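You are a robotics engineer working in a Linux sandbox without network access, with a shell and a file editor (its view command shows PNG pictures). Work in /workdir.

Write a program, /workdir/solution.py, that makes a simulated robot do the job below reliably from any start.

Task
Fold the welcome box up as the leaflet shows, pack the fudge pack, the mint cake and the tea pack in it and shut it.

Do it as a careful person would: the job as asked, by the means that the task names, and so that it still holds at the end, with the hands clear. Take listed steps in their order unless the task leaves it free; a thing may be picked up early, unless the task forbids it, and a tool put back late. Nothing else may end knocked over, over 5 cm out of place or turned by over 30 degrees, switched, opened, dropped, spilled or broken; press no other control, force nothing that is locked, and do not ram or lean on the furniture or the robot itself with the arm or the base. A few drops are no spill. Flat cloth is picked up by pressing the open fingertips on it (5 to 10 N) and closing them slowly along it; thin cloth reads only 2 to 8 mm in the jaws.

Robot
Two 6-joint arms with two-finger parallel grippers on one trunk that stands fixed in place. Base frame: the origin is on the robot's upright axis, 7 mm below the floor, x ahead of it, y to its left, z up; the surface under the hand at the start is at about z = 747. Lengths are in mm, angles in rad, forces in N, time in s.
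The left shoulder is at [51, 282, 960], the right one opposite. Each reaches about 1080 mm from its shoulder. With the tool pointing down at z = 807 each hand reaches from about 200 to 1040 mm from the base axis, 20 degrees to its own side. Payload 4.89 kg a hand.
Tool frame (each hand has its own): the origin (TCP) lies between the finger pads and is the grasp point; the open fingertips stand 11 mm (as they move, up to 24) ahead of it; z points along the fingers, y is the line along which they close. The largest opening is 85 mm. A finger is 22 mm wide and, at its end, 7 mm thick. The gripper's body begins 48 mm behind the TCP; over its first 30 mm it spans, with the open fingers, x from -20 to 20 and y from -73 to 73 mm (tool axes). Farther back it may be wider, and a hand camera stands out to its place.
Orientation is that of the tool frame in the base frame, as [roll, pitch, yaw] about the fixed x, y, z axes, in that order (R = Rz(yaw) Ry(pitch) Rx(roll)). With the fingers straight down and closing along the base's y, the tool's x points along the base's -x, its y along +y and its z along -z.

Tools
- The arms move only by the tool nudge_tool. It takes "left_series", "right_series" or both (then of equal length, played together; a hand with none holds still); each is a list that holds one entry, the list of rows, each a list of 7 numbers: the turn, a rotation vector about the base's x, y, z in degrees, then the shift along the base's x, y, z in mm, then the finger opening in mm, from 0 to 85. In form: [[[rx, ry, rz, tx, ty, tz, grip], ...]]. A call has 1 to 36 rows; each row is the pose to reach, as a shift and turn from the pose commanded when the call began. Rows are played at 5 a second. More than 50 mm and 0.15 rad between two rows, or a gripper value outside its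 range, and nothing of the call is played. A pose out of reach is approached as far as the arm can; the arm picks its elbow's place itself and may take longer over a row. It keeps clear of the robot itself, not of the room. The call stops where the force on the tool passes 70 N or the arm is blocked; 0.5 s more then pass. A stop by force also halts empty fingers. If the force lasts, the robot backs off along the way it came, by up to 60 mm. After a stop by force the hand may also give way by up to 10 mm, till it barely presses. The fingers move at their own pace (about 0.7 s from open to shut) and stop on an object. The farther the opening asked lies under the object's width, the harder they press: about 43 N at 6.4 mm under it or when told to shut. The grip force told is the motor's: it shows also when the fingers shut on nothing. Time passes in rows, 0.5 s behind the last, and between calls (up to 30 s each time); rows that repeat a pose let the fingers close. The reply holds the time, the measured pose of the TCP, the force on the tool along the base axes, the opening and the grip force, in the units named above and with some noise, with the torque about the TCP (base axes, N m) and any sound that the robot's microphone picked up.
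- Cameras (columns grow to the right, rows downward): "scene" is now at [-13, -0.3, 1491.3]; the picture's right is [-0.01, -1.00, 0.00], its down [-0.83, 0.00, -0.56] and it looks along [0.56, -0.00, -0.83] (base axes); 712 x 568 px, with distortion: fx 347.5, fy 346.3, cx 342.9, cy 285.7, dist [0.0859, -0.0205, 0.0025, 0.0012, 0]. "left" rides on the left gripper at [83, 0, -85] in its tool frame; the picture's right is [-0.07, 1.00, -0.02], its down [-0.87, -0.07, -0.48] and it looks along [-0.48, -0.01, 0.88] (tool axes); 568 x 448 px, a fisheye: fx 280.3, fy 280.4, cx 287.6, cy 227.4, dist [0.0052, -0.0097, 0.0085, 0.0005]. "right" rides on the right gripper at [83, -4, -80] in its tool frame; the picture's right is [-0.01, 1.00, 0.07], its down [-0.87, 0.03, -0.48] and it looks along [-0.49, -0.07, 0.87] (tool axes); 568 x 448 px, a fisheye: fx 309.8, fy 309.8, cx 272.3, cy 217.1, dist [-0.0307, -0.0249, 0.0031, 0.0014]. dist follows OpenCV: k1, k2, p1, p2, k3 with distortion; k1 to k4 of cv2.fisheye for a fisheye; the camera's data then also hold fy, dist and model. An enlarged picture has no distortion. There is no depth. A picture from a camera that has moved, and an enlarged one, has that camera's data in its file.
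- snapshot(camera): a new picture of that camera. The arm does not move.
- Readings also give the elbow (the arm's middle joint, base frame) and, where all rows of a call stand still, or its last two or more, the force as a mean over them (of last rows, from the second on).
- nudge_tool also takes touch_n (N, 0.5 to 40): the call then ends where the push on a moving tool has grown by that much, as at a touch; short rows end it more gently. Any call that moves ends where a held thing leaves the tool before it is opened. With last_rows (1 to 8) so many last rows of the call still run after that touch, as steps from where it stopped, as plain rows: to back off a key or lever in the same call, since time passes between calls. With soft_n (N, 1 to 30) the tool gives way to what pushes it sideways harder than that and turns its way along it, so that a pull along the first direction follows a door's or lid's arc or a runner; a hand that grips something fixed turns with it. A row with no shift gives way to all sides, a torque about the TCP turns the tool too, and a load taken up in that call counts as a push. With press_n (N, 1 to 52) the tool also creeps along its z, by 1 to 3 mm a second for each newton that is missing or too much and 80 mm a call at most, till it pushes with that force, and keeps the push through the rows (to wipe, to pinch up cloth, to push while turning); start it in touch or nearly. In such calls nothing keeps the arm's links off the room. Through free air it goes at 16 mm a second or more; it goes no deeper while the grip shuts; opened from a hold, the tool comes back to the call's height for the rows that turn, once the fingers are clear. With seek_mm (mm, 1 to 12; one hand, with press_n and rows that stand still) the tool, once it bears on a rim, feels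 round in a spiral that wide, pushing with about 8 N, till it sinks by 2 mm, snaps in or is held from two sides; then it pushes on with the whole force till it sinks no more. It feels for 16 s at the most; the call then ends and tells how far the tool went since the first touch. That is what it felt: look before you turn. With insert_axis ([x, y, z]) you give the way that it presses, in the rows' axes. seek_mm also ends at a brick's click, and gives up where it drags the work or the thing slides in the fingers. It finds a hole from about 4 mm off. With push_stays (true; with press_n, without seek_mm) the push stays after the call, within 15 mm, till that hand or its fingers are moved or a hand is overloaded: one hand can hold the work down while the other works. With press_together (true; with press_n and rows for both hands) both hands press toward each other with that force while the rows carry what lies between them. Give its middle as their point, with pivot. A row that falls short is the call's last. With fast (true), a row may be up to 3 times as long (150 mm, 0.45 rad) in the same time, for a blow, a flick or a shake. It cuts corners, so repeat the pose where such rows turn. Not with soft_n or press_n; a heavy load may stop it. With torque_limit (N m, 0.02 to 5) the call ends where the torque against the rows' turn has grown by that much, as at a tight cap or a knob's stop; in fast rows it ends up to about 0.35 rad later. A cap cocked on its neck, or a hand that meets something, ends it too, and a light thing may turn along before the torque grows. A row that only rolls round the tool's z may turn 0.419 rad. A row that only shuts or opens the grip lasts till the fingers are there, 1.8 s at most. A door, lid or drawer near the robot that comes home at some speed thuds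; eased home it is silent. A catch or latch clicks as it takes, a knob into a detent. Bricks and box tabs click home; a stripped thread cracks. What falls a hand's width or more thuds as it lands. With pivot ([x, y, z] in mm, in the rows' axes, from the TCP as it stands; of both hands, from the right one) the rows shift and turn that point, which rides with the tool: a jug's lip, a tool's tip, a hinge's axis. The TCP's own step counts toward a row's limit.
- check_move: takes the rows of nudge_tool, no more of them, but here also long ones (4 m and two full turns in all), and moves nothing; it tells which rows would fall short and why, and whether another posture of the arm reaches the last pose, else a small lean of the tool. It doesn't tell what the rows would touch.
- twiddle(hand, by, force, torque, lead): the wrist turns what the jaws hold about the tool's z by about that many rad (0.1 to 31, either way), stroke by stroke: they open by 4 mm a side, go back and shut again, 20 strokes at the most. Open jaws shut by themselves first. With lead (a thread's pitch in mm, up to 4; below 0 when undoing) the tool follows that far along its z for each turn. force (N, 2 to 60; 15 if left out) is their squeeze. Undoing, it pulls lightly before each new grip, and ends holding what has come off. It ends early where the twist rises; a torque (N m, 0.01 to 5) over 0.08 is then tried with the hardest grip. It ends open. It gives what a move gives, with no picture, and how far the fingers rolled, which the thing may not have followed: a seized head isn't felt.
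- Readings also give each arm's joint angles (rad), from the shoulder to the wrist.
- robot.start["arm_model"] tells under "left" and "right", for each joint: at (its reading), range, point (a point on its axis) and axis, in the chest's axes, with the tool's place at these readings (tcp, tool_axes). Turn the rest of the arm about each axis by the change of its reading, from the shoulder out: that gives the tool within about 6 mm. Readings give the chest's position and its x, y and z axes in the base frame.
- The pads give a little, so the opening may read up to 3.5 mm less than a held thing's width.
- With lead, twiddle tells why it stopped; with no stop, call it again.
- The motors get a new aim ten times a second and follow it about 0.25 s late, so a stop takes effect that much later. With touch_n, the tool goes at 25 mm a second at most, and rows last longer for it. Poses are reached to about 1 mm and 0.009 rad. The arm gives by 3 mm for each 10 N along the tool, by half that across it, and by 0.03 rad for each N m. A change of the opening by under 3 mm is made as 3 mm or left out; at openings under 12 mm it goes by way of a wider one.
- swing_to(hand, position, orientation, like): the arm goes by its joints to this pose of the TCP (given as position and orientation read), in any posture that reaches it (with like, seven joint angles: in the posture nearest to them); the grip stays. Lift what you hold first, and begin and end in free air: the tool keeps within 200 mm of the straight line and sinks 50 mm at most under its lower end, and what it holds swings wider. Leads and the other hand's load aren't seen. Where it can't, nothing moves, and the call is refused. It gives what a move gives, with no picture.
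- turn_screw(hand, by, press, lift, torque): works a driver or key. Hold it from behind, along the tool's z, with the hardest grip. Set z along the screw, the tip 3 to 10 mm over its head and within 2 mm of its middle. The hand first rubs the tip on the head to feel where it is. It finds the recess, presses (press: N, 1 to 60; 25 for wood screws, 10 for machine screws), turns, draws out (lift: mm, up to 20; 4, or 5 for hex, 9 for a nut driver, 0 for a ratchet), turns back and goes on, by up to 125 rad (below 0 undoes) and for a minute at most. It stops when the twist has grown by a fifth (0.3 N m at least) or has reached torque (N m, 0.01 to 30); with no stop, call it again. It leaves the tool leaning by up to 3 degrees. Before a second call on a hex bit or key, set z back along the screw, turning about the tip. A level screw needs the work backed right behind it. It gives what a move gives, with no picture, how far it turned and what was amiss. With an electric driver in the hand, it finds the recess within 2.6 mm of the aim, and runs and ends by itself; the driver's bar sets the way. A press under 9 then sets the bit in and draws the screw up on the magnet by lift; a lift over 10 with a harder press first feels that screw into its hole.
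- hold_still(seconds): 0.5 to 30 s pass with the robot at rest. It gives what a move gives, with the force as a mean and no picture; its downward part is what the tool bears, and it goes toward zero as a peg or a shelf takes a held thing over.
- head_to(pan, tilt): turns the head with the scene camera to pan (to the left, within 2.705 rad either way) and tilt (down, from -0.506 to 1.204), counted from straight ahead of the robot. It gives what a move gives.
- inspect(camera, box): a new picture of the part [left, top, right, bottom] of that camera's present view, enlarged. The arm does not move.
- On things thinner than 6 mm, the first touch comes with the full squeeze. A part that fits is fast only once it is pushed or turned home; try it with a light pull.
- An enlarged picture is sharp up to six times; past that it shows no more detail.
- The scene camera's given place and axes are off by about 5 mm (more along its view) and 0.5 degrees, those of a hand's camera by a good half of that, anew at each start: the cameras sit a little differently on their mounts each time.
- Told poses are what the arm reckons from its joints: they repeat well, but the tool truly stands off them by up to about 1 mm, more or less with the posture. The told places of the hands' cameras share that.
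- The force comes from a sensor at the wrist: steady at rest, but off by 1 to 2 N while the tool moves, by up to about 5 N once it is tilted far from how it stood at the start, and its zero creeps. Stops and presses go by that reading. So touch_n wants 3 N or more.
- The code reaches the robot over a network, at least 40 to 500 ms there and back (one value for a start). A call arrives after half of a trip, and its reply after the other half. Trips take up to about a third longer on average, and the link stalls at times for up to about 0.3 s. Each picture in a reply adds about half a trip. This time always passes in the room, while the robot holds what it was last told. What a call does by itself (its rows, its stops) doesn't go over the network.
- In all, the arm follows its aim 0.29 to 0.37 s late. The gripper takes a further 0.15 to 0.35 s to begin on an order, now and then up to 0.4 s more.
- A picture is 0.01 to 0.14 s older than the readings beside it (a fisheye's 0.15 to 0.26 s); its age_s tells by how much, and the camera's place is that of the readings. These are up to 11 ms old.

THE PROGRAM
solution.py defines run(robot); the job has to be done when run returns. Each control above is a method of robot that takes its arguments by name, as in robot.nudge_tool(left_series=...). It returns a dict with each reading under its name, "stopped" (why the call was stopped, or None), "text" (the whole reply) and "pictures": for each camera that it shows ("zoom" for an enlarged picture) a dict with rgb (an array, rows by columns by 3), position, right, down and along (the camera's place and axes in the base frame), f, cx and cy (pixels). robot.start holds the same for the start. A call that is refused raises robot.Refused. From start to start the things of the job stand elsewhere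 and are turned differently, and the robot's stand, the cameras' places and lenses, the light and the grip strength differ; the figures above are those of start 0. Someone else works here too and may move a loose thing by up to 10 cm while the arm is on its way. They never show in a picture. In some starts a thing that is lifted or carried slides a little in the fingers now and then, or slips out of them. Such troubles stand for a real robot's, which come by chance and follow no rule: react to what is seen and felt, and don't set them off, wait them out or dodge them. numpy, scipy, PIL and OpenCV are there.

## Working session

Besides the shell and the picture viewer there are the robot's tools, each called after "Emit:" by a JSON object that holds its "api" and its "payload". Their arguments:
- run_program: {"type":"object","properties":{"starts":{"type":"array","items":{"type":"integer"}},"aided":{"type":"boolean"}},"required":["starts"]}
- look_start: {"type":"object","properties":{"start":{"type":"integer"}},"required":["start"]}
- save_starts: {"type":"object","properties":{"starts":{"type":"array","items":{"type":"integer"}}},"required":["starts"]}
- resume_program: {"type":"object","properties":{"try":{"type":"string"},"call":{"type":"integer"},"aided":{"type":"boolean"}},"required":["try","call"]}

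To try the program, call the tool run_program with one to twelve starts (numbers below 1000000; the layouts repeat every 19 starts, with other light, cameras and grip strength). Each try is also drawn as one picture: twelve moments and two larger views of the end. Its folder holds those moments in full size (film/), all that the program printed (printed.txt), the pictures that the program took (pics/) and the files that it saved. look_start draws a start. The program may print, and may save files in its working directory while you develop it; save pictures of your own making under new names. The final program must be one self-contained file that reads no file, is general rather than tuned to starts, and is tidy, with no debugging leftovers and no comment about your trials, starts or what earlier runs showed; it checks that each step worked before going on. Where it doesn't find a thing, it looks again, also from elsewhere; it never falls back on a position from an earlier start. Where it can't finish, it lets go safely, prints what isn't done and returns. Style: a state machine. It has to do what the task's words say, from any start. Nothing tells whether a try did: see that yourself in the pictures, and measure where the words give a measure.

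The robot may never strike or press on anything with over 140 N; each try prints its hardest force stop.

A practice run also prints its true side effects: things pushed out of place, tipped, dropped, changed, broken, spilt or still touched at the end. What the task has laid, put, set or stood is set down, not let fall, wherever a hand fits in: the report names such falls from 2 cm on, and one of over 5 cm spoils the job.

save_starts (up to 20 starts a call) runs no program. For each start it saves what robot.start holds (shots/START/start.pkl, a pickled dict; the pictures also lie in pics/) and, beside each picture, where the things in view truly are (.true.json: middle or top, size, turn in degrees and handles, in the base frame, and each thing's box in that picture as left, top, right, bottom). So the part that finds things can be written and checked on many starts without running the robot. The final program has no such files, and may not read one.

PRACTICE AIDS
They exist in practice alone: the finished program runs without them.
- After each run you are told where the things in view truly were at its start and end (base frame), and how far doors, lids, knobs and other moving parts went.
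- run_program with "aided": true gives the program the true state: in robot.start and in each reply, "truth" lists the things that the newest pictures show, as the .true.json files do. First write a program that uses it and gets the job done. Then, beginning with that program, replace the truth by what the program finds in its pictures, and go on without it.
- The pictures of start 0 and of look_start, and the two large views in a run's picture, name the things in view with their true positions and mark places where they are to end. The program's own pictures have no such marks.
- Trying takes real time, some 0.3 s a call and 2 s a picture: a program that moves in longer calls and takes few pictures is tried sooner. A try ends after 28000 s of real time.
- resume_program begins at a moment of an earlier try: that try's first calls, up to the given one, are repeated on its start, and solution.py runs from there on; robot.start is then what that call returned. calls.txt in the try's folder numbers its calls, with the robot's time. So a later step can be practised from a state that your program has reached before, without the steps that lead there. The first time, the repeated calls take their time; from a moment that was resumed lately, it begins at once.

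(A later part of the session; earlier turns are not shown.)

```bash
cd /workdir && cat src/40_site.py src/50_folding.py
```

```text
def from_shoulder(side, points):
    return np.linalg.norm(np.asarray(points)[..., :2] - (60, -side * 420), axis=-1)


def wrapped(degrees, period=360):
    return (degrees + period / 2) % period - period / 2


class Site:
    """Where on the table the box is folded, and which hand leads.

    The long flat blank has to fit between the table's edge and what stands behind it.
    Once the lid is up, the box can go to where both hands reach all round it.
    """

    def __init__(self, table, blank, packs):
        self.table = table
        spots = np.array([(x, y, heading) for x in range(370, 720, 5) for y in range(-200, 201, 20) for heading in range(-18, 19, 3)], float)

        def effort(frame):
            crowding = sum(np.linalg.norm(spots[:, :2] - pack.frame.origin[:2], axis=1) < 330 for pack in packs)
            way, turned = np.linalg.norm(spots[:, :2] - frame.origin[:2], axis=1), np.abs(wrapped(spots[:, 2] - frame.heading))
            return 0.01 * way + 0.03 * turned + 0.5 * crowding

        def best(scores):
            x, y, heading = spots[scores.argmax()]
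            return Frame(x, y, blank.origin[2], heading)

        erect = {side: self.room_erect(spots, side) for side in HAND}
        flat = {side: self.room_flat(spots, side) + 0.15 * erect[side] - effort(blank) for side in HAND}
        self.lead = RIGHT if flat[RIGHT].max() > flat[LEFT].max() - 2 else LEFT
        self.flat = best(flat[self.lead])
        self.erect = best(erect[self.lead] - effort(self.flat))
        swept = [outline for frame in self.track(blank, self.flat) for outline in Box(frame).outlines().values()]
        worked = self.erect.to_base([(-262, -135, 0), (262, -135, 0), (262, 135, 0), (-262, 135, 0)])
        pried = self.flat.to_base([(self.lead * u, v, 0) for u, v in ((80, 220), (150, 220), (150, 285), (80, 285))])
        self.margins = -TABLE_GRID.depth(TABLE_GRID.covered([*swept, worked, pried]))

    @staticmethod
    def spread(spots, points):
        """Points of the box's frame in the base frame, for each of the spots [x, y, heading]."""
        (u, v), (x, y, heading) = np.array(points, float).T, spots.T[..., None]
        return np.stack([x + u * sin(heading) + v * cos(heading), y - u * cos(heading) + v * sin(heading)], -1)

    def room_flat(self, spots, lead):
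        def at(*points):
            return self.spread(spots, points)

        far_end = [(side * u, v) for side in HAND for u, v in ((25, 309), (75, 308), (87, 295), (146, 226), (236, 60))]
        return np.minimum(np.hstack([
            self.table.clearance(at(*far_end)) - 16,
            self.table.inset(at((0, -143), (-150, -105), (150, -105), (-270, -10), (270, -10))),
            0.3 * (830 - from_shoulder(lead, at((lead * 150, 225)))),
            0.3 * (from_shoulder(-lead, at((-lead * 255, -160))) - 265)]).min(axis=1), 10)

    def room_erect(self, spots, lead):
        def at(*points):
            return self.spread(spots, points)

        return np.minimum(0.3 * np.hstack([
            self.table.clearance(at(*[(u, v) for u in (-200, -100, 0, 100, 200) for v in (60, 150)])) - 25,
            self.table.inset(at((0, -100), (-270, -20), (270, -20))) - 20,
            830 - from_shoulder(lead, at((lead * 150, 225))),
            at((-88, -307), (88, -307))[..., 0] - 226,
            *[from_shoulder(side, at((side * 361, -112), (side * 88, -307))) - (290, 330) for side in HAND]]).min(axis=1), 10)

    def track(self, start, goal):
        """Frames that take the flat blank to the goal, clear of what stands behind it."""
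        way, turned, frames = goal.origin - start.origin, wrapped(goal.heading - start.heading), []
        for share in np.linspace(0, 1, int(max(np.linalg.norm(way) / 20, abs(turned) / 5)) + 2):
            blank = Box(Frame(*start.origin + way * share, start.heading + turned * share))
            rim = blank.edges(blank.frame.origin)[:, 0]
            clear = [back for back in range(0, 100, 3) if self.table.clearance(rim - (back, 0, 0)).min() > 12]
            frames.append(blank.moved(-clear[0] if clear and 0 < share < 1 else 0, 0, 0).frame)
        return frames

    def is_in_the_way(self, pack):
        return sample(self.margins, TABLE_GRID.pixels([*pack.outline(), pack.frame.origin])).min() < 8

    def place_aside(self, pack, side, others):
        """The nearest spot out of the way where this hand can pick the pack up again."""
        spots = TABLE_GRID.points(pack.frame.origin[2])
        reach = from_shoulder(side, spots)
        room = np.min([self.margins - 68, self.table.insets - 95, self.table.clearances - 130, reach - 380, 800 - reach,
                       spots[..., 0] - 340, 500 - np.abs(spots[..., 1]), side * self.erect.from_base(spots)[..., 0] - 250,
                       *[np.linalg.norm(spots - other.frame.origin, axis=2) - 125 for other in others]], axis=0)
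        score = np.minimum(room, 0) - 0.05 * np.linalg.norm(spots - pack.frame.origin, axis=2)
        return spots.reshape(-1, 3)[score.argmax()]
WING_SLANT, WING_CHORD, SIDE_CHORD = 20.3, 172.0, 123.5


class Folding:
    """The hands' moves on a box that stands at a known place."""

    def __init__(self, arms, box, confirm_place):
        self.arms, self.box, self.confirm_place = arms, box, confirm_place

    def place(self, side):
        return self.box.from_base(self.arms.measured(side)[:3])

    def over(self, side, pose, height):
        """A path that rises, crosses at this height and sinks to the pose."""
        level = self.box.origin[2] + height
        up, across = self.arms.aim[side].copy(), pose.copy()
        up[2], across[2] = max(up[2], level), max(pose[2], level)
        return [up, across, pose]

    def travel(self, goals, height):
        self.arms.move_both({side: self.over(side, pose, height) for side, pose in goals.items()})

    def approach(self, paths):
        """Brings the hands close, gently over the last leg, and sees that the box is still in its place."""
        self.arms.move_both({side: path[:-1] for side, path in paths.items()})
        if self.arms.move_both({side: path[-1:] for side, path in paths.items()}, touch_n=7):
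            raise StepFailed("a hand met something on its way")
        self.confirm_place()

    def reach_for(self, goals, height=90.0):
        self.approach({side: self.over(side, pose, height) for side, pose in goals.items()})

    def withdraw(self, height=95.0):
        """Lifts both hands and takes them out of the head camera's view."""
        paths = {}
        for side in HAND:
            u, v, w = self.box.from_base(self.arms.aim[side][:3])
            up = self.arms.shifted(side, (0, 0, max(height - w, 0)))
            out = up + vec(*self.box.axes[:, 0] * side * max(225 - side * u, 0), 0, 0, 0, 0)
            paths[side] = [up, out, rest_pose(side, self.box.origin[2])]
        self.arms.move_both(paths)

    def slide(self, track, span, twist):
        """Presses two fingertips on the flat card and takes it through the frames of the track."""
        def fingers(frame, side, height):
            return Frame(*frame.origin, frame.heading + twist).pose(side * span, 0, height, lean=side * 20, spin=side * 60)

        arms, way = self.arms, track[-1].origin - self.box.origin
        lag = np.clip(track[-1].heading - self.box.heading, -220 / span, 220 / span)
        beyond = Frame(*track[-1].origin + 2 * way / max(np.linalg.norm(way), 2), track[-1].heading + lag)
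        self.reach_for({side: fingers(self.box, side, 20) for side in HAND}, 60)
        for side in HAND:
            if not arms.shift(side, (0, 0, -25), touch_n=4):
                raise StepFailed("no card under the hand")
        height = {side: arms.aim[side][2] - self.box.origin[2] - 18 * MM_PER_N for side in HAND}
        arms.move_both({side: [fingers(frame, side, height[side]) for frame in [self.box, self.box, *track, beyond]] for side in HAND}, speed=60)
        arms.move_both({side: [fingers(beyond, side, 25)] for side in HAND}, speed=80)
        self.box = Frame(*beyond.origin, 0)
        self.withdraw()

    def bear_down(self, side, newtons):
        """Lowers a hovering hand onto what is under it and leans on that."""
        if not self.arms.shift(side, (0, 0, -25), touch_n=4):
            raise StepFailed("nothing to hold down under the hand")
        self.arms.shift(side, (0, 0, -newtons * MM_PER_N), speed=40)

    def land(self, side):
        """Sets hovering fingertips on the table; returns their height."""
        depth = self.box.from_base(self.arms.aim[side][:3])[2] + 3
        if self.arms.shift(side, (0, 0, -depth), touch_n=4):
            return self.place(side)[2] - 1.0
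        return 0.3

    def on_floor(self, side, height=16.0):
        return self.box.pose(side * 30, -5, height, lean=side * 15, pitch=6, spin=side * 90)

    def on_side_wall(self, side):
        return self.box.pose(side * 140, -5, 20, lean=side * 35, spin=side * 90)

    def hold_for_front_wall(self):
        self.reach_for({LEFT: self.box.pose(0, 45, 20, lean=-40, spin=-90), RIGHT: self.box.pose(0, -143, 10, gap=30)})

    def pry_front_wall(self):
        arms, pose = self.arms, self.box.pose
        ground = self.land(RIGHT)
        self.bear_down(LEFT, 36)

        def edge(angle, bite):
            return pose(0, -HALF_V - PAD_HALF_WIDTH - (WALL - bite) * cos(angle) - MID * sin(angle),
                        ground + (WALL - bite) * sin(angle) + MID * (1 - cos(angle)), gap=30)

        hold = arms.aim[LEFT]
        brace = arms.shifted(LEFT, self.box.axes @ vec(0, -7, 0))
        arms.move_both({RIGHT: [edge(0, 0), edge(0, 8), edge(0, 8)], LEFT: [hold, brace]}, speed=25)
        arms.move(RIGHT, *[edge(a, np.interp(a, [20, 50], [8.5, 4])) for a in steps(2.5, 50, 2.5)])
        arms.move_both({RIGHT: [edge(50, 0), edge(45, -10), pose(0, -143, 40)], LEFT: [hold]}, speed=60)

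    def stand_front_wall(self):
        arms, pose = self.arms, self.box.pose
        path = [pose(24, -142, 4)]
        for angle in steps(20, 155, 8):
            reach = WALL if angle < 90 else 48
            height = max(4, WALL * sin(angle) - 15) if angle < 90 else MID + 48 * sin(angle) - MID * cos(angle)
            path.append(pose(24, -HALF_V - PAD_HALF_WIDTH - reach * cos(angle) - MID * sin(angle), height))
        arms.move(RIGHT, *path)
        arms.wait(9)
        arms.move(RIGHT, *path[-2:5:-2], pose(24, -125, 50))

    def pry_lid(self, side=RIGHT):
        arms, pose = self.arms, self.box.pose
        slant, radius = WING_SLANT, 112.0
        normal = vec(side * sin(slant), cos(slant), 0)

        def edge(angle, bite, ground):
            spot = vec(side * 111, HALF_V + WALL + radius * cos(angle) + MID * sin(angle), ground + radius * sin(angle))
            inward = vec(normal[0], normal[1] * cos(angle), normal[1] * sin(angle))
            return pose(*(spot + normal * PAD_HALF_WIDTH - inward * bite), spin=-side * slant)

        self.reach_for({-side: pose(side * 30, 25, 20, lean=-side * 30, spin=-side * 90), side: edge(0, -6, 10)})
        ground = self.land(side)
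        self.bear_down(-side, 28)
        arms.move(side, edge(0, -6, ground), edge(0, 4, ground), speed=25)
        arms.move(side, *[edge(a, 4, ground) for a in steps(1, 36, 2)])
        arms.wait(2)
        arms.move(side, edge(24, 3, ground), edge(14, 0, ground), edge(12, -8, ground), speed=80)

    def wing_edge(self, side, angle, overlap, clear=0.0):
        """The finger behind the far edge of a wing while the lid stands at this angle."""
        v = HALF_V + WING_CHORD * cos(angle) + MID * sin(angle) + PAD_HALF_WIDTH * cos(WING_SLANT) + clear
        return self.box.pose(side * 115, v, WING_CHORD * sin(angle) - overlap, spin=-side * WING_SLANT * max(cos(angle), 0),
                             lean=side * np.interp(angle, [15, 50], [0, 20]))

    def lift_back_wall(self, side=RIGHT):
        arms = self.arms
        arms.move(side, self.wing_edge(side, 7, 19, 9), self.wing_edge(side, 7, 19), speed=40)
        arms.move(side, *[self.wing_edge(side, a, np.interp(a, [20, 75], [19, 12])) for a in steps(8, 75, 2.5)])
        arms.wait(2)
        arms.move(side, *[self.wing_edge(side, a, 15) for a in (62, 50, 38)], self.wing_edge(side, 24, 22))

    def stand_back_wall(self, side=RIGHT):
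        arms, pose = self.arms, self.box.pose
        self.travel({-side: self.on_side_wall(-side)}, 25)
        self.bear_down(-side, 28)

        def on_wall(angle, reach=48.0, u=10.0, pitch=-22.0, spin=90.0):
            return pose(side * u, HALF_V + PAD_HALF_WIDTH + reach * cos(angle) + MID * sin(angle),
                        MID + reach * sin(angle) - MID * cos(angle) + 1, pitch=pitch, spin=side * spin)

        def before_flap(angle, clear=0.0):
            return pose(-side * 40, 12 + (LID + FLAP) * cos(angle) - PAD_HALF_WIDTH - clear,
                        36 + (LID + FLAP) * sin(angle) - np.interp(angle, [115, 160], [16, 26]), lean=-side * 10, spin=-side * 90)

        arms.move(side, *[self.wing_edge(side, a, np.interp(a, [40, 90], [22, 16])) for a in steps(26, 112, 6)],
                  on_wall(118, 150, 90, -10, 20), on_wall(122, 110, 50, -12, 45), on_wall(126, 50, 10, -15, 90),
                  *[on_wall(a) for a in steps(134, 162, 8)])
        arms.wait(2)
        round_wing = [pose(-side * 205, -5, 45, lean=-side * 14, spin=-side * 90), pose(-side * 205, -195, 80, lean=-side * 10, spin=-side * 90)]
        arms.move(-side, *round_wing, before_flap(162, 20), *[before_flap(a) for a in steps(162, 122, 3.5)])
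        arms.wait(2)
        arms.move(-side, before_flap(126, 30), before_flap(130, 90), *round_wing[::-1], self.on_side_wall(-side))
        arms.shift(-side, (0, 0, -20), speed=40)
        arms.move(side, *[on_wall(a, pitch=np.interp(a, [100, 140], [-36, -22])) for a in steps(145, 105, 8)],
                  self.behind_box(side, 30, 100), self.behind_box(side, 215, 100))
        self.withdraw(60)

    def behind_box(self, side, u, v):
        upright = self.box.pose(side * u, v, 45, lean=side * 30, spin=side * 90)
        return self.box.swung(upright, (side * u, v, 45), (-38, 0, 0))

    def hold_floor(self, holder, other_pose, newtons):
        """One hand comes in from its side and leans on the floor; the other waits."""
        gate = self.box.pose(holder * 225, -10, 110, lean=holder * 15, pitch=6, spin=holder * 90)
        self.approach({holder: [gate, self.on_floor(holder, 90), self.on_floor(holder)], -holder: self.over(-holder, other_pose, 110)[1:]})
        self.bear_down(holder, newtons)

    def fold_ears(self, side, ends):
        arms, pose = self.arms, self.box.pose
        self.hold_floor(-side, pose(side * 200, 0, 50, lean=side * 55), 22)
        for end in ends:
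            def finger(u, v, w=22.0):
                return pose(side * u, end * v, w, lean=side * 55, pitch=max(0, 8 * end))

            def sweep(angle):
                return finger(EAR_U + 42 * cos(angle) + MID * sin(angle) + 5,
                              HALF_V + 1 - 42 * sin(angle) + MID * cos(angle) + PAD_HALF_WIDTH * np.clip(2 * cos(angle), -1, 1))

            arms.move(side, finger(185, 0, 40), finger(182, 112, 40), finger(152, 112, 36), finger(143, 112), *[sweep(a) for a in steps(-12, 168, 12)])
            arms.wait(1.5)
            arms.move(side, *[sweep(a) for a in steps(140, 80, 20)], finger(150, 10, 36), finger(185, 10, 40))
        self.withdraw()

    def square_front_wall(self, side=RIGHT):
        arms, pose = self.arms, self.box.pose
        arms.move(side, pose(side * 130, -110, 80), pose(side * 70, -110, 45))
        arms.move(side, *[pose(side * 70, -(HALF_V + MID + PAD_HALF_WIDTH - 2), 45)] * 2, speed=50)
        arms.move(side, pose(side * 70, -110, 45), pose(side * 130, -110, 80), pose(side * 225, 20, 60, spin=side * 90))

    def square_back_wall(self, side=RIGHT):
        arms = self.arms
        arms.move(side, self.behind_box(side, 215, 102), self.behind_box(side, 30, 102))
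        arms.move(side, *[self.behind_box(side, 30, 72.5)] * 2, speed=50)
        arms.move(side, self.behind_box(side, 30, 100), self.behind_box(side, 215, 100))

    def pry_side_wall(self, side):
        arms, pose = self.arms, self.box.pose
        radius = 64.5

        def edge(angle, bite, ground):
            u = HALF_U + SIDE_LENGTH - radius + PAD_HALF_WIDTH + (radius - bite) * cos(angle) + MID * sin(angle)
            return pose(side * u, 0, ground + (radius - bite) * sin(angle) + MID * (1 - cos(angle)), spin=side * 90)

        arms.move(side, edge(0, -6, 10))
        ground = self.land(side)
        arms.move(side, edge(0, -6, ground), edge(0, 5.5, ground), speed=25)
        arms.move(side, *[edge(a, np.interp(a, [35, 60], [5.5, 4]), ground) for a in steps(2, 60, 3)])
        arms.wait(1.5)
        arms.move(side, edge(45, 2, ground), edge(30, -1, ground), edge(20, -10, ground), speed=80)

    def lift_side_wall(self, side):
        arms, pose = self.arms, self.box.pose

        def edge(angle, clear=0.0):
            u = HALF_U + SIDE_CHORD * cos(angle) + MID + PAD_HALF_WIDTH + clear
            return pose(side * u, 0, max(2, SIDE_CHORD * sin(angle) - np.interp(angle, [25, 70], [24, 14])), spin=side * 90)

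        arms.move(side, edge(0, 8), edge(12, 2), speed=50)
        arms.move(side, *[edge(a) for a in steps(15, 92, 3)])
        arms.move(side, edge(75), edge(55), edge(40), edge(30, 10))

    def crease_rim(self, side):
        def corner(u, w, lean=0.0):
            return self.box.pose(side * (u + PAD_HALF_WIDTH * cos(lean)), 0, w - PAD_HALF_WIDTH * sin(lean),
                                 lean=side * lean, spin=side * 90)

        def behind_wall(angle):
            return corner(HALF_U + 57 * cos(angle) + MID * sin(angle), MID + 57 * sin(angle), np.interp(angle, [55, 90], [32, 0]))

        arms = self.arms
        arms.move(side, corner(225, 30, 32), corner(190, 30, 32), *[behind_wall(a) for a in steps(30, 89, 5)])
        arms.move(side, corner(105.5, 76), corner(97, 76), corner(90, 74), corner(86, 69), corner(85, 65), corner(87, 57), speed=15)
        arms.wait(4)
        arms.move(side, corner(100, 78), corner(120, 70), corner(160, 55), corner(205, 70))

    def astride(self, side, u, w, lean, gap):
        """Jaws across a side wall, with the outer fingertip at u, w."""
        return self.box.pose(side * (u - gap / 2 * cos(lean)), 0, w + gap / 2 * sin(lean), lean=side * lean, gap=gap)

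    def roll_side_wall(self, side):
        """One finger stands the outer wall up while the other takes the inner wall down."""
        arms, grip_height = self.arms, 30.0

        def behind_wall(angle):
            return self.astride(side, HALF_U + grip_height * cos(angle) + MID * sin(angle), grip_height * sin(angle),
                                np.interp(angle, [72, 96], [48, 55]), 85)

        def pinching(angle):
            outer = HALF_U + MID - np.interp(angle, [185, 215], [3, 0])
            reach = np.interp(angle, [175, 205, 245], [44, 50, 56])
            across = outer - (96 + reach * cos(angle) + MID * sin(angle))
            height = RIM + np.interp(angle, [180, 230, 255, 270], [3, 0, 0, 2]) + reach * sin(angle) - MID * cos(angle)
            rise = max(height - grip_height, 0)
            return self.astride(side, outer, height - rise, np.degrees(np.arctan2(rise, across)), np.hypot(across, rise))

        arms.move(side, self.astride(side, 235, 70, 20, 40), self.astride(side, 190, 55, 48, 85), *[behind_wall(a) for a in steps(30, 96, 6)])
        arms.move(side, *[pinching(a) for a in (150, 160, 170, 180)], speed=30)
        for angles in (steps(185, 215, 5), steps(220, 245, 5)):
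            arms.move(side, *[pinching(a) for a in angles])
            if arms.read(side, "finger_gap") > arms.aim[side][6] + 5:
                raise StepFailed("the inner wall is caught")
        arms.move(side, *[pinching(a) for a in steps(248, 260, 3)])
        arms.move(side, *[pinching(a) for a in steps(263, 270, 3)], *[self.astride(side, 103, 10.5, 0, 6)] * 2)
        arms.move(side, *[self.astride(side, 115, 12, 0, 30)] * 4)
        arms.move(side, self.astride(side, 115, 85, 0, 30))

    def seat_rim(self, side):
        above = self.box.pose(side * 99, 0, 80)
        self.arms.move(side, above, above)
        self.bear_down(side, 22)
        self.arms.wait(3)
        height = self.place(side)[2]
        self.arms.move(side, above)
        return height

    def on_rim(self, side):
        return self.box.pose(side * 104, -10, 82, lean=side * 25, spin=side * 90)

    def beside_box(self, side):
        return self.box.pose(side * 225, -20, 130, lean=side * 25, spin=side * 90)

    def push_pack(self, side, start, end):
        """A finger slides a pack to this side's wall while the other hand steadies the box."""
        def finger(u, w):
            return self.box.pose(u, 2, w, pitch=12)

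        arms = self.arms
        self.approach({side: [finger(side * 225, 130), finger(start, 100), finger(start, 60)],
                       -side: [self.beside_box(-side), *self.over(-side, self.on_rim(-side), 100)[1:]]})
        self.bear_down(-side, 14)
        if arms.move(side, finger(start, 10), touch_n=4):
            raise StepFailed("no room for a finger beside the pack")
        arms.move(side, finger(end, 10), touch_n=7)
        arms.move(side, finger(self.place(side)[0] - side * 10, 14), finger(0, 95))
        self.withdraw()

    def on_flap(self, side, fold, gap=0.0, rise=0.0):
        start = self.box.pose(side * 10, HALF_V + 3, RIM + LID + 20 + rise, spin=side * 90, gap=gap)
        return self.box.swung(start, (0, HALF_V + 3, RIM + LID), (fold, 0, 0))

    def on_wing(self, side, fold, lid, gap=0.0, back=0.0):
        start = self.box.pose(side * (WING_U + 45 + back * sin(13)), HALF_V, RIM + 83 + back * cos(13), lean=side * 13, spin=side * 90, gap=gap)
        folded = self.box.swung(start, (side * WING_U, HALF_V, 0), (0, 0, -side * fold))
        return self.box.swung(folded, (0, HALF_V, RIM), (lid, 0, 0))

    def check_pinch(self, *sides):
        if not all(1.5 < self.arms.read(side, "finger_gap") < 6 for side in sides):
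            raise StepFailed("the jaws have not got the card")

    def crease_flap(self, side=RIGHT):
        arms = self.arms
        self.approach({-side: [self.beside_box(-side), *self.over(-side, self.on_rim(-side), 100)[1:]]})
        self.bear_down(-side, 25)
        self.travel({side: self.on_flap(side, 0, 36)}, 275)
        arms.move(side, *[self.on_flap(side, 0)] * 6)
        self.check_pinch(side)
        arms.move(side, *[self.on_flap(side, a) for a in steps(6, 84, 6)])
        arms.wait(7)
        self.check_pinch(side)
        arms.move(side, *[self.on_flap(side, a) for a in steps(78, 48, 6)])
        arms.move(side, *[self.on_flap(side, 48, 24)] * 4, self.on_flap(side, 48, 24, 55))
        arms.move_both({side: [self.box.pose(side * 170, -20, 260, lean=side * 15, spin=side * 90)],
                        -side: [self.box.pose(-side * 170, -20, 260, lean=-side * 15, spin=-side * 90)]})

    def fold_wings(self, side, wings, lid):
        """Both hands fold the wings and lower the lid; the hand of this side then keeps it down."""
        arms, pose = self.arms, self.box.pose

        def paths(states):
            return {hand: [self.on_wing(hand, np.interp(share, [0, 1], [wings[hand], 96]), *rest) for share, *rest in states] for hand in HAND}

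        self.approach(paths([(0, lid, 36, 110), (0, lid, 36, 35), (0, lid, 36)]))
        arms.move_both(paths([(0, lid)] * 6))
        self.check_pinch(*HAND)
        arms.move_both(paths([(share, lid) for share in steps(0.06, 1, 0.065)]))
        arms.wait(1)
        arms.move_both(paths([(1, angle) for angle in steps(lid + 4, 52, 4)]))
        arms.wait(3)
        self.check_pinch(*HAND)
        let_go = [(92, 52, 16)] * 4 + [(92, 52, 16, 33)]
        arms.move(side, *[self.on_wing(side, *state) for state in let_go], pose(side * 170, -60, 120, pitch=45))
        self.hold_lid(side)
        arms.move(-side, *[self.on_wing(-side, *state) for state in let_go], pose(-side * 165, -70, 110, pitch=50))

    def hold_lid(self, side):
        beside = self.box.pose(side * 160, 75, 125, lean=side * 15, pitch=-30, spin=side * 90, gap=70)
        self.arms.move(side, beside, self.on_lid(side, 52, 30), self.on_lid(side, 52, 8), self.on_lid(side, 52))

    def on_lid(self, side, angle, clear=0.0):
        """Jaws astride the lid's hinge: one finger on the lid, one behind the back wall."""
        rear = vec(HALF_V + MID + 0.5, 42)
        front = vec(HALF_V - 55 * sin(angle) + MID * cos(angle), RIM + 55 * cos(angle) + MID * sin(angle))
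        pitch = np.degrees(np.arctan2(front[1] - rear[1], rear[0] - front[0]))
        middle = (front + rear) / 2 + (clear + PAD_HALF_WIDTH * sin(28)) * vec(sin(pitch), cos(pitch))
        tips = vec(side * 15, *middle)
        leaning = self.box.pose(*tips, lean=side * 28, spin=side * 90, gap=np.linalg.norm(front - rear))
        return self.box.swung(leaning, tips, (-pitch, 0, 0))

    def before_flap(self, side, lid, fold, reach=42.0):
        droop = fold + lid - 90
        v = HALF_V - LID * sin(lid) - reach * cos(droop) - MID * sin(droop)
        w = RIM + LID * cos(lid) - reach * sin(droop) + MID * cos(droop)
        return self.box.pose(-side * 15, v - PAD_HALF_WIDTH * cos(15), w - PAD_HALF_WIDTH * sin(15), pitch=15)

    def tuck_flap(self, side=LEFT):
        arms, pose = self.arms, self.box.pose
        arms.move(-side, *[self.on_lid(-side, a) for a in (55, 57)])
        arms.move(side, pose(side * 150, -95, 175, pitch=20))
        arms.move(side, self.before_flap(side, 57, 10) + vec(0, 0, 20, 0, 0, 0, 0), *[self.before_flap(side, 57, a) for a in steps(20, 70, 6)])
        arms.move(side, *[self.before_flap(side, 57, a) for a in steps(75, 110, 6)])
        angles = steps(59, 69, 2)
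        arms.move_both({side: [self.before_flap(side, a, 110, np.interp(a, [57, 69], [42, 32])) for a in angles],
                        -side: [self.on_lid(-side, a) for a in angles]})
        arms.move(side, pose(-side * 15, -100, 85, pitch=15), pose(side * 160, -110, 120))
        arms.move(-side, *[self.on_lid(-side, a) for a in steps(71, 90, 2)])
        arms.wait(8)
        arms.move(-side, self.on_lid(-side, 90, 15))
        self.withdraw(130)

    def press_lid(self, side=RIGHT):
        arms, pose = self.arms, self.box.pose
        self.travel({side: pose(0, -48, 95)}, 130)
        arms.move(side, pose(0, -48, 63.5), touch_n=12)
        arms.wait(6)
        arms.move(side, pose(0, -48, 95), speed=60)
        self.withdraw()
```

```bash
cd /workdir && cat src/55_packing.py src/60_job.py; cat dev/ed.py dev/log.sh dev/replay.py dev/vis.py
```

```text
class Packing:
    """One hand's moves with a pack, which it holds across its width."""

    PITCH, ROOM, CLEAR = 12.0, 22.0, 35.0

    def __init__(self, arms, eyes, box, side, pack):
        self.arms, self.eyes, self.box, self.side, self.pack = arms, eyes, box, side, pack
        self.pitch = self.PITCH

    @property
    def tips(self):
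        """How high above the pack's underside the fingertips take hold."""
        return (9.7 if self.pack.name == MIDDLE_PACK else 4.2) + PAD_HALF_WIDTH * abs(sin(self.pitch))

    def at(self, frame, lift, u=0.0, v=0.0, gap=None):
        return frame.pose(u, v, self.tips + lift, pitch=self.pitch, gap=self.arms.aim[self.side][6] if gap is None else gap)

    def viewpoint(self, frame):
        return frame.pose(0, 55, 95, pitch=min(self.pitch, 0), gap=self.pack.width + self.ROOM)

    def gate(self):
        """The place beside the box from which the pack goes in."""
        return Frame(*self.box.frame.to_base([self.side * 200, 0, 0]), self.box.frame.heading)

    def over_wall(self, u):
        frame = self.box.frame
        return [self.at(frame, self.CLEAR, self.side * 170), self.at(frame, 84, self.side * 145), self.at(frame, 84, u, 2)]

    def can_bring_to(self, goal):
        frame = self.pack.frame
        way = [self.at(frame, 50), self.at(frame, 0), self.at(frame, self.CLEAR), self.at(goal, self.CLEAR), self.at(goal, 0)]
        return self.arms.can_reach(self.side, [self.viewpoint(frame), *way])

    def seen_near(self, frame, lift=0.0):
        """The pack as the hand's camera shows it, and how far its corners are from where they were expected."""
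        grid = Grid(frame.origin[:2] - 190, frame.origin[:2] + 190, 1.25)
        pack = find_pack(self.eyes.snapshot(HAND[self.side]), self.pack.name, grid, self.box, lift)
        if pack is None:
            raise StepFailed(f"the {self.pack.name} is not where it should be")
        turned = wrapped(pack.frame.heading - frame.heading, 180)
        pack.frame = Frame(*pack.frame.origin, frame.heading + turned)
        return pack, np.hypot(np.linalg.norm(pack.frame.origin - frame.origin), 50 * sin(turned))

    def line_up(self):
        """Brings the open jaws just over the pack, following it if it has been moved."""
        arms, side = self.arms, self.side
        for _ in range(4):
            arms.move(side, self.viewpoint(self.pack.frame))
            self.pack, offset = self.seen_near(self.pack.frame)
            if offset < 18:
                frame, gap = self.pack.frame, self.pack.width + self.ROOM
                arms.move(side, self.at(frame, 50, gap=gap), self.at(frame, 26, gap=gap))
                if self.seen_near(frame)[1] < 8:
                    return
        raise StepFailed(f"the {self.pack.name} does not stay put")

    def take(self):
        arms, side = self.arms, self.side
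        self.line_up()
        frame, width = self.pack.frame, self.pack.width
        if arms.move(side, self.at(frame, 0), touch_n=5) and frame.from_base(arms.aim[side][:3])[2] > self.tips + 3:
            raise StepFailed(f"a finger met something beside the {self.pack.name}")
        for gap in np.arange(width - 3.5, width - 18, -3.2):
            held = arms.grip(side, gap)
            if arms.read(side, "grip_force") > 13:
                self.pack.width, arms.carrying = held + 2, True
                return
        raise StepFailed(f"the jaws found no {self.pack.name}")

    def is_held(self):
        return self.arms.read(self.side, "grip_force") > 4

    def carry(self, *poses):
        self.arms.move(self.side, *poses, speed=150)
        if not self.is_held():
            raise StepFailed(f"the {self.pack.name} slipped out")

    def set_down(self, frame, floor=0.0, u=0.0, v=0.0, leeway=np.inf):
        arms, side = self.arms, self.side
        arms.move(side, self.at(frame, floor - 5, u, v), touch_n=4)
        if frame.from_base(arms.aim[side][:3])[2] > floor + self.tips + leeway:
            raise StepFailed(f"the {self.pack.name} met something on its way down")
        arms.carrying = False
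        arms.grip(side, self.pack.width + 7)
        arms.move(side, self.at(frame, floor + 38, u, v))

    @contextmanager
    def holding(self):
        """Takes the pack; if something then goes wrong, it is laid back where it was."""
        self.take()
        try:
            yield
        except StepFailed:
            if self.is_held():
                u, v, _ = self.box.frame.from_base(self.arms.aim[self.side][:3])
                way_out = self.over_wall(u)[::-1] if abs(u) < 170 and abs(v) < 30 else []
                self.carry(*way_out, self.at(self.pack.frame, self.CLEAR))
                self.set_down(self.pack.frame)
            raise

    def put_aside(self, spot):
        """Moves the pack without turning it, leaning the hand if nothing else reaches."""
        origin, lying = self.pack.frame.origin, self.pack.frame.heading
        for self.pitch, heading in itertools.product((self.PITCH, -10, 28, -28), (lying, wrapped(lying + 180))):
            self.pack.frame, goal = Frame(*origin, heading), Frame(*spot, heading)
            if abs(heading) < 135 and self.can_bring_to(goal):
                with self.holding():
                    self.carry(self.at(self.pack.frame, self.CLEAR), self.at(goal, self.CLEAR), self.at(goal, 22))
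                    self.set_down(goal)
                return
        raise StepFailed(f"the {self.pack.name} is out of reach")

    def put_in_box(self, u, confirm_place):
        gate, frame = self.gate(), self.box.frame
        with self.holding():
            gripped = self.seen_near(self.pack.frame)[0].frame
            expected = Frame(*gate.to_base(self.pack.frame.from_base(gripped.origin)), gate.heading)
            self.carry(self.at(self.pack.frame, self.CLEAR), self.at(gate, self.CLEAR))
            confirm_place()
            if self.seen_near(expected, self.CLEAR)[1] > 5:
                raise StepFailed(f"the {self.pack.name} slid in the jaws")
            self.carry(*self.over_wall(u))
            self.set_down(frame, CARD, u, 2, leeway=18)
        self.arms.move(self.side, self.at(frame, 95, u, -5))


USUAL_TABLE_HEIGHT, HEAD_TILT = 745.0, 0.92
PACKED_U = 85.0
LID_CREASES = ("lid", "flap", "left wing", "right wing")


def options(crease, folds):
    return [{crease: fold} for fold in folds]


class Job:
    """The state machine.

    Each state looks at the work. If its step is done it names the next state;
    if not, it does the step and is entered again, so that the result is checked.
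    """

    # state: (what it is for, how often it may act)
    STATES = {
        "find_blank": ("finding the box blank", 3),
        "choose_site": ("finding the packs", 3),
        "clear_site": ("moving the packs out of the way", 8),
        "place_blank": ("laying the blank straight", 6),
        "raise_front": ("folding the front wall up", 4),
        "raise_back": ("folding the back wall up", 4),
        "place_box": ("bringing the box within reach", 3),
        "fold_ears": ("folding the ears in", 5),
        "square_walls": ("setting the walls upright", 3),
        "roll_sides": ("rolling the side walls over", 6),
        "fill_box": ("packing the fudge pack, the mint cake and the tea pack", 14),
        "crease_flap": ("folding the tuck flap", 3),
        "shut_lid": ("shutting the lid", 4),
    }

    def __init__(self, robot):
        self.robot = robot
        self.arms = Arms(robot)
        self.eyes = Eyes(robot)
        self.box = self.site = self.view = self.view_taken_after = None
        self.widths = {name: size[1] for name, (size, _, _) in PACKS.items()}

    def run(self, state="find_blank"):
        while state != "done":
            self.acts_left = self.STATES[state][1]
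            following = None
            while following is None:
                try:
                    following = getattr(self, state)()
                except (StepFailed, self.robot.Refused) as trouble:
                    print(f"Trouble with {self.STATES[state][0]}: {trouble}")
                    self.let_go()
                if following is None and self.acts_left == 0:
                    names = list(self.STATES)
                    print("Not done:", "; ".join(self.STATES[name][0] for name in names[names.index(state):]))
                    return
                self.acts_left -= 1
            state = following
        print("The box is folded, packed and shut.")

    @property
    def hands(self):
        return Folding(self.arms, self.box.frame, self.confirm_place)

    def let_go(self):
        """Opens jaws that have shut on card and takes the hands away."""
        arms = self.arms
        arms.carrying = False
        try:
            for side in HAND:
                gap = arms.read(side, "finger_gap")
                if gap > 1.5 and arms.read(side, "grip_force") > 4:
                    arms.grip(side, gap + 18)
            if self.box is not None:
                self.hands.withdraw(130)
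        except (StepFailed, self.robot.Refused) as trouble:
            print(f"Trouble with taking the hands away: {trouble}")

    def may_act(self):
        if self.acts_left == 0:
            raise StepFailed("it still is not right")

    def look(self, *choices, creases=()):
        """Finds the box again, picks the best fit from each list of folds and measures the creases."""
        def chosen(view, box, tolerance):
            for options in choices:
                box = max(map(box.folded, options), key=lambda box: view.agreement(box, tolerance))
            return box

        def identified(box):
            box = self.view.search(chosen(self.view, box, 7), 12, 3, 4)
            return self.view.fit(chosen(self.view, self.view.fit(box), 4), creases)

        def variants(box):
            return [box] + [box.folded(folds) for options in choices for folds in options]

        if self.view_taken_after is not self.arms.reply:
            self.view, self.view_taken_after = self.eyes.close_up(variants(self.box)), self.arms.reply
        box = identified(self.box)
        if self.view.agreement(box) < 0.8:
            wide = self.eyes.snapshot()
            box = wide.search(chosen(wide, wide.search(box, 150, 45, 10), 10), 20, 6, 4)
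            self.view = self.eyes.close_up(variants(box))
            box = identified(box)
        if self.view.agreement(box) < 0.7:
            raise StepFailed("the box does not look as it should")
        self.box = box
        return box.folds

    def confirm_place(self):
        view = self.eyes.snapshot()
        if view.agreement(view.search(self.box, 112, 24, 8), 8) > view.agreement(self.box, 8) + 0.15:
            raise StepFailed("the box was moved")

    def standing_fold(self, name):
        """How far the front wall or an ear is folded; 0 unless it is seen to stand."""
        fold = self.view.cut_edge(self.box, name, steps(55, 125, 1))
        if fold is not None:
            self.box = self.box.folded({name: fold})
        return fold or 0.0

    def glances(self):
        """Pictures of the table: straight ahead first, then to both sides."""
        yield self.eyes.snapshot()
        for pan in (0.35, -0.35):
            self.robot.head_to(pan=pan, tilt=HEAD_TILT)
            view = self.eyes.snapshot()
            self.robot.head_to(pan=0.0, tilt=HEAD_TILT)
            self.eyes.snapshot()
            yield view

    def find_packs(self, names):
        grid, packs = Grid((190, -680), (1100, 680), 2.5), {}
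        for view in self.glances():
            for name in names:
                packs[name] = packs.get(name) or find_pack(view, name, grid, self.box)
            if all(packs.values()):
                return list(packs.values())
        raise StepFailed("cannot see the " + " or the ".join(name for name in names if not packs[name]))

    def hand_for(self, pack):
        return RIGHT if self.site.erect.from_base(pack.frame.origin)[0] > 0 else LEFT

    def find_blank(self):
        arms, eyes = self.arms, self.eyes
        arms.move_both({side: [vec(*arms.aim[side][:2], USUAL_TABLE_HEIGHT + 310, *arms.aim[side][3:]),
                               rest_pose(side, USUAL_TABLE_HEIGHT)] for side in HAND})
        self.robot.head_to(pan=0.0, tilt=HEAD_TILT)
        for view in self.glances():
            blank = view.search(Box(Frame(540, 0, USUAL_TABLE_HEIGHT, 0)), 340, 180, 14)
            blank = view.fit(view.search(blank, 16, 6, 5))
            if view.agreement(blank, 9) > 0.7:
                break
        else:
            raise StepFailed("cannot see the blank")
        over, views, heights = Frame(*blank.frame.origin, 0), [], []
        for side in HAND:
            for way in (-side, side):
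                arms.move(side, over.pose(way * 60, 30, 160, spin=way * 80))
                views.append((HAND[side], eyes.snapshot(HAND[side])))
            arms.move(side, over.pose(0, 0, 40, spin=side * 60))
            if not arms.shift(side, (0, 0, -80), touch_n=4):
                raise StepFailed("cannot feel the table")
            heights.append(arms.measured(side)[2] - CARD)
            arms.move(side, over.pose(0, 0, 80, spin=side * 60), rest_pose(side, heights[-1]))
        view = eyes.snapshot()
        blank = view.fit(view.search(blank.moved(0, 0, 0, np.mean(heights) - USUAL_TABLE_HEIGHT), 24, 3, 6))
        views.append(("scene", eyes.close_up([blank])))
        self.box = eyes.calibrate(views, blank)
        if min(view.agreement(self.box) for _, view in views) < 0.55:
            raise StepFailed("the blank was moved")
        return "choose_site"

    def choose_site(self):
        packs = self.find_packs(PACKS)
        self.eyes.table = Table(self.eyes.wide, self.box, packs)
        self.site = Site(self.eyes.table, self.box.frame, packs)
        return "clear_site"

    def clear_site(self):
        packs = self.find_packs(PACKS)
        in_the_way = [pack for pack in packs if self.site.is_in_the_way(pack)]
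        if not in_the_way:
            return "place_blank"
        self.may_act()
        self.put_aside(max(in_the_way, key=lambda pack: np.linalg.norm(pack.frame.origin - self.site.erect.origin)), packs)

    def put_aside(self, pack, packs):
        side = self.hand_for(pack)
        spot = self.site.place_aside(pack, side, [other for other in packs if other is not pack])
        Packing(self.arms, self.eyes, self.box, side, pack).put_aside(spot)
        self.hands.withdraw()

    def is_at(self, goal, within):
        corners = [(-236, 0, 0), (236, 0, 0), (0, 308, 0)]
        return np.linalg.norm(self.box.frame.to_base(corners) - goal.to_base(corners), axis=1).max() < within

    def place_blank(self):
        self.look()
        frame = self.box.frame
        if self.is_at(self.site.flat, 9 if self.acts_left > 3 else 20):
            return "raise_front"
        self.may_act()
        track = [step for step in self.site.track(frame, self.site.flat) if abs(step.heading - frame.heading) < 75]
        self.hands.slide(track, 100, -(frame.heading + track[-1].heading) / 2)
        self.box = Box(Frame(*track[-1].origin, wrapped(track[-1].heading)))

    def raise_front(self):
        outcomes = [{"front": fold, "left front ear": ears, "right front ear": ears}
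                    for fold, ears in ((0, 0), (10, 0), (20, 0), (32, 0), (45, 0), (60, 0), (85, -14))]
        fold = self.look(outcomes, creases=("front",))["front"]
        if fold > 50 and self.standing_fold("front") > 80:
            return "raise_back"
        self.may_act()
        hands = self.hands
        hands.hold_for_front_wall()
        if fold < 11:
            hands.pry_front_wall()
        else:
            hands.bear_down(LEFT, 36)
        hands.stand_front_wall()
        hands.withdraw()

    def raise_back(self):
        low = [{"back": back, "lid": lid} for back, lid in ((0, 0), (0, 12), (8, 12), (15, 12), (22, 12), (30, 12), (45, 12), (60, 12))]
        high = [{"back": back, "lid": lean - back, "left back ear": -12, "right back ear": -12} for back in (78, 88, 98) for lean in range(68, 118, 4)]
        folds = self.look(low + high, creases=("back", "left back ear", "right back ear", *LID_CREASES))
        if folds["back"] > 78:
            return "place_box"
        self.may_act()
        hands, lead = self.hands, self.site.lead
        if folds["back"] < 12:
            hands.pry_lid(lead)
            hands.lift_back_wall(lead)
        hands.stand_back_wall(lead)

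    def place_box(self):
        self.look(creases=("back", *LID_CREASES))
        if self.is_at(self.site.erect, 13 if self.acts_left > 1 else 25):
            return "fold_ears"
        self.may_act()
        self.hands.slide([self.site.erect], 205, 0)
        self.box = Box(self.site.erect, self.box.folds)

    def fold_ears(self):
        ears = [f"{hand} back ear" for hand in HAND.values()]
        folds = self.look(options("back", range(70, 102, 4)), *[options(ear, (-12, 15, 40, 65, 90)) for ear in ears], creases=("back", *LID_CREASES))
        self.standing_fold("front")
        for side, hand in HAND.items():
            ends = [end for end, fold in ((-1, self.standing_fold(f"{hand} front ear")), (1, folds[f"{hand} back ear"])) if fold < 80]
            if ends:
                self.may_act()
                self.hands.fold_ears(side, ends)
                return None
        return "square_walls"

    def square_walls(self):
        back = self.look(options("back", range(70, 102, 4)), creases=("back", *LID_CREASES))["back"]
        front = self.standing_fold("front")
        if min(front, back) > 85.5 or self.acts_left == 0:
            return "roll_sides"
        hands, lead = self.hands, self.site.lead
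        hands.hold_floor(-lead, self.box.frame.pose(lead * 225, 20, 60, spin=lead * 90), 22)
        if front < 87:
            hands.square_front_wall(lead)
        if back < 87:
            hands.square_back_wall(lead)
        hands.withdraw()

    def roll_sides(self):
        stages = ((0, 0, 0), (0, 1, 26), (29, 1, 26), (50, 25, 30), (55, 52, 40), (70, 55, 55), (90, 88, 92))
        creases = {side: [f"{hand} {panel}" for panel in ("outer", "rim", "inner")] for side, hand in HAND.items()}
        folds = self.look(*[[dict(zip(names, stage)) for stage in stages] for names in creases.values()], creases=("back", *LID_CREASES))
        for side in (RIGHT, LEFT):
            outer, _, inner = (folds[name] for name in creases[side])
            if outer > 85:
                continue
            self.may_act()
            hands = self.hands
            hands.hold_floor(-side, self.box.frame.pose(side * 252, 0, 30, spin=side * 90), 33)
            if inner < 12:
                hands.pry_side_wall(side)
            if outer < 15:
                hands.lift_side_wall(side)
            hands.crease_rim(side)
            hands.roll_side_wall(side)
            hands.seat_rim(side)
            hands.withdraw()
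            return None
        self.box = self.box.folded({"front": 90, "back": 90} | {name: 90 for name in PANELS if "ear" in name})
        return "fill_box"

    def fill_box(self):
        """Lays the long packs in and slides them to the side walls; the tea goes between them."""
        self.look(creases=LID_CREASES)
        spans = {name: span for name in PACKS if (span := find_packed(self.view, name, self.box)) is not None}
        missing = [name for name in PACKS if name not in spans]
        if not missing:
            return "crease_flap"
        self.may_act()
        row = sorted(spans, key=lambda name: spans[name].mean())
        gaps = np.concatenate([[-WING_U], *[spans[name] for name in row], [WING_U]]).reshape(-1, 2)
        widest = 1 if len(row) == 2 and gaps[1, 1] > gaps[1, 0] else np.diff(gaps).argmax()
        for index, name in enumerate(row):
            side = LEFT if index < widest else RIGHT
            inner, goal = (side * spans[name]).min(), PACKED_U - self.widths[name]
            if inner < goal - 7 and index - widest in (-1, 0):
                self.hands.push_pack(side, side * max(inner - 18, side * gaps[widest].mean()), side * (goal - 12))
                return None
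        self.fetch(self.find_packs(missing), gaps[widest].mean())

    def fetch(self, packs, free_u):
        pack, side = packs[0], self.hand_for(packs[0])
        packing = Packing(self.arms, self.eyes, self.box, side, pack)
        if not packing.can_bring_to(packing.gate()):
            self.put_aside(pack, packs)
            return
        u = free_u if pack.name == MIDDLE_PACK else 26 * np.sign(free_u or side)
        packing.put_in_box(np.clip(u, -26, 26), self.confirm_place)
        self.widths[pack.name] = packing.pack.width
        self.hands.withdraw()

    def crease_flap(self):
        self.look(creases=LID_CREASES)
        self.may_act()
        self.hands.crease_flap(self.site.lead)
        self.box = self.box.folded({"flap": 48})
        self.hands.withdraw()
        return "shut_lid"

    def shut_lid(self):
        outcomes = [{"lid": lid, "flap": flap, "left wing": wing, "right wing": wing} for lid, flap, wing in (
            (-2, 48, 0), (-2, 48, 25), (-2, 48, 50), (10, 48, 55), (20, 48, 55), (32, 48, 55), (45, 48, 88), (58, 60, 88), (78, 98, 89), (90, 90, 89))]
        folds = self.look(outcomes, creases=("lid", "left wing", "right wing"))
        tucked = folds["lid"] > 62 and self.standing_fold("front")
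        if tucked and self.view.lid_edge(self.box) > 86:
            return "done"
        self.may_act()
        hands, lead = self.hands, self.site.lead
        if folds["lid"] < 40:
            hands.fold_wings(lead, {side: folds[f"{hand} wing"] for side, hand in HAND.items()}, max(folds["lid"] + folds["back"] - 90, 0))
        elif not tucked:
            hands.hold_lid(lead)
        if not tucked:
            hands.tuck_flap(-lead)
        hands.press_lid()


def run(robot):
    Job(robot).run()
class F:
    def __init__(s,p): s.p='/workdir/'+p; s.t=open(s.p).read()
    def rep(s,a,b):
        assert s.t.count(a)==1,(a,s.t.count(a)); s.t=s.t.replace(a,b); open(s.p,'w').write(s.t); return s
    def fn(s,name,new):
        "replace a def (method or function) by name"
        import re
        m=re.search(r'^( *)def %s\(.*?(?=^\1(?:def |class |@)|^(?:def|class) |\Z)'%name,s.t,re.S|re.M); assert m,name
        old=m.group(0); tail=old[len(old.rstrip('\n')):]
        s.t=s.t[:m.start()]+(new.strip('\n')+tail if new else '')+s.t[m.end():]; open(s.p,'w').write(s.t); return s
# log.sh run from to
awk -v a=$2 -v b=$3 '{n=($1=="#")?$2+0:$1+0; if(n>0)m=n; if(m>=a&&m<=b)print}' /workdir/runs/$1/printed.txt | sed 's/ *$//; s/stops so far: [0-9]*, the hardest at [0-9]* N//' | grep -v -E 'insp *$|snap *$|^$' | cut -c1-${4:-200}
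"replay.py run_glob [state...]: runs each state's looking offline on the recorded pictures"
exec(open('/workdir/dev/vis.py').read())
SH={'left ':'L','right ':'R','front':'F','back':'B',' ear':'e'}
def short(n):
    for a,b in SH.items(): n=n.replace(a,b)
    return n
class Act(Exception): pass
class E:
    def close_up(s,b): return s.v
    def snapshot(s): s.wided=True; return s.v
class H:
    def __getattr__(s,n): raise Act(n)
Job.hands=H()
def table_of(V):
    v=[v for v in V.values() if v.before['state']=='choose_site'][0]; b=boxof(v)
    return Table(v,b,[p for n in PACKS if (p:=find_pack(v,n,Grid((190, -680), (1100, 680), 2.5),b))])
if __name__=='__main__':
  for d in sorted(glob.glob('/workdir/runs/'+sys.argv[1])):
    r=d.split('/')[-1]; V=views(r); T=table_of(V)
    for n,v in V.items():
        st=v.before
        if v.cam!='zoom' or v.who!='look' or n-1 in V and V[n-1].who=='look' or (sys.argv[2:] and st['state'] not in sys.argv[2:]): continue
        v.table=T; j=Job.__new__(Job); j.eyes=E(); j.eyes.v=v; j.eyes.wided=False; j.arms=E(); j.arms.reply=1; j.view_taken_after=None; j.acts_left=3; j.box=Box(Frame(*st['box']),st['folds']); j.widths=st.get('widths')
        j.site=E(); j.site.lead=st['site'][0]; j.site.flat,j.site.erect=[Frame(*f) for f in st['site'][1:]]; j.site.track=lambda *a:[j.site.flat]
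        def no(*a): raise Act('act')
        j.may_act=no
        try: out=getattr(j,st['state'])()
        except (Act,StepFailed) as e: out=str(e)
        t=st['T'].get('welcome box'); e=j.box.frame.from_base(t['centre'])[:2] if t else np.zeros(2)
        print(r[:3]+'/'+r[9:],n,st['state'],'->',out,'W'*j.eyes.wided,'a%.2f'%v.agreement(j.box),e if np.abs(e).max()>1.5 else '',*['%s%.0f/%.0f'%(short(k),x,st['A'][short(k)]) for k,x in j.box.folds.items() if short(k) in st['A'] and abs(x-st['A'][short(k)])>(14 if 'ear' in k else 6)])
import sys,time,glob; sys.path.insert(0,'/workdir/dev')
from common import *
for _f in sorted(glob.glob('/workdir/src/*.py')): exec(compile(open(_f).read(),_f,'exec'))
np.set_printoptions(precision=1,suppress=True,linewidth=200)
def views(run):
    d=glob.glob(f'/workdir/runs/{run}')[0]; S=json.load(open(d+'/states.json')); out={}
    for n,w,c,p in pickle.load(open(d+'/views.pkl','rb')):
        p['rgb']=cv2.imdecode(p['rgb'],1); st=S.get(str(n)) or S[str(n-1)]
        v=View(p,np.array(st['errors']['scene' if c=='zoom' else c])); v.cam=c; v.st=st; v.who=w; v.before=S[str(n-1)]; out[n]=v
    return out
def boxof(v): return Box(Frame(*v.st['box']),v.st['folds'])
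def draw(v,box=None,names=None,col=(255,0,0),im=None):
    o=v.picture['rgb'].copy() if im is None else im
    if box is not None:
        for n,P in box.outlines().items():
            if names is None or n in names: cv2.polylines(o,[np.rint(v.pixels(P)*16).astype('int32')],1,col,1,16,4)
    return o
```

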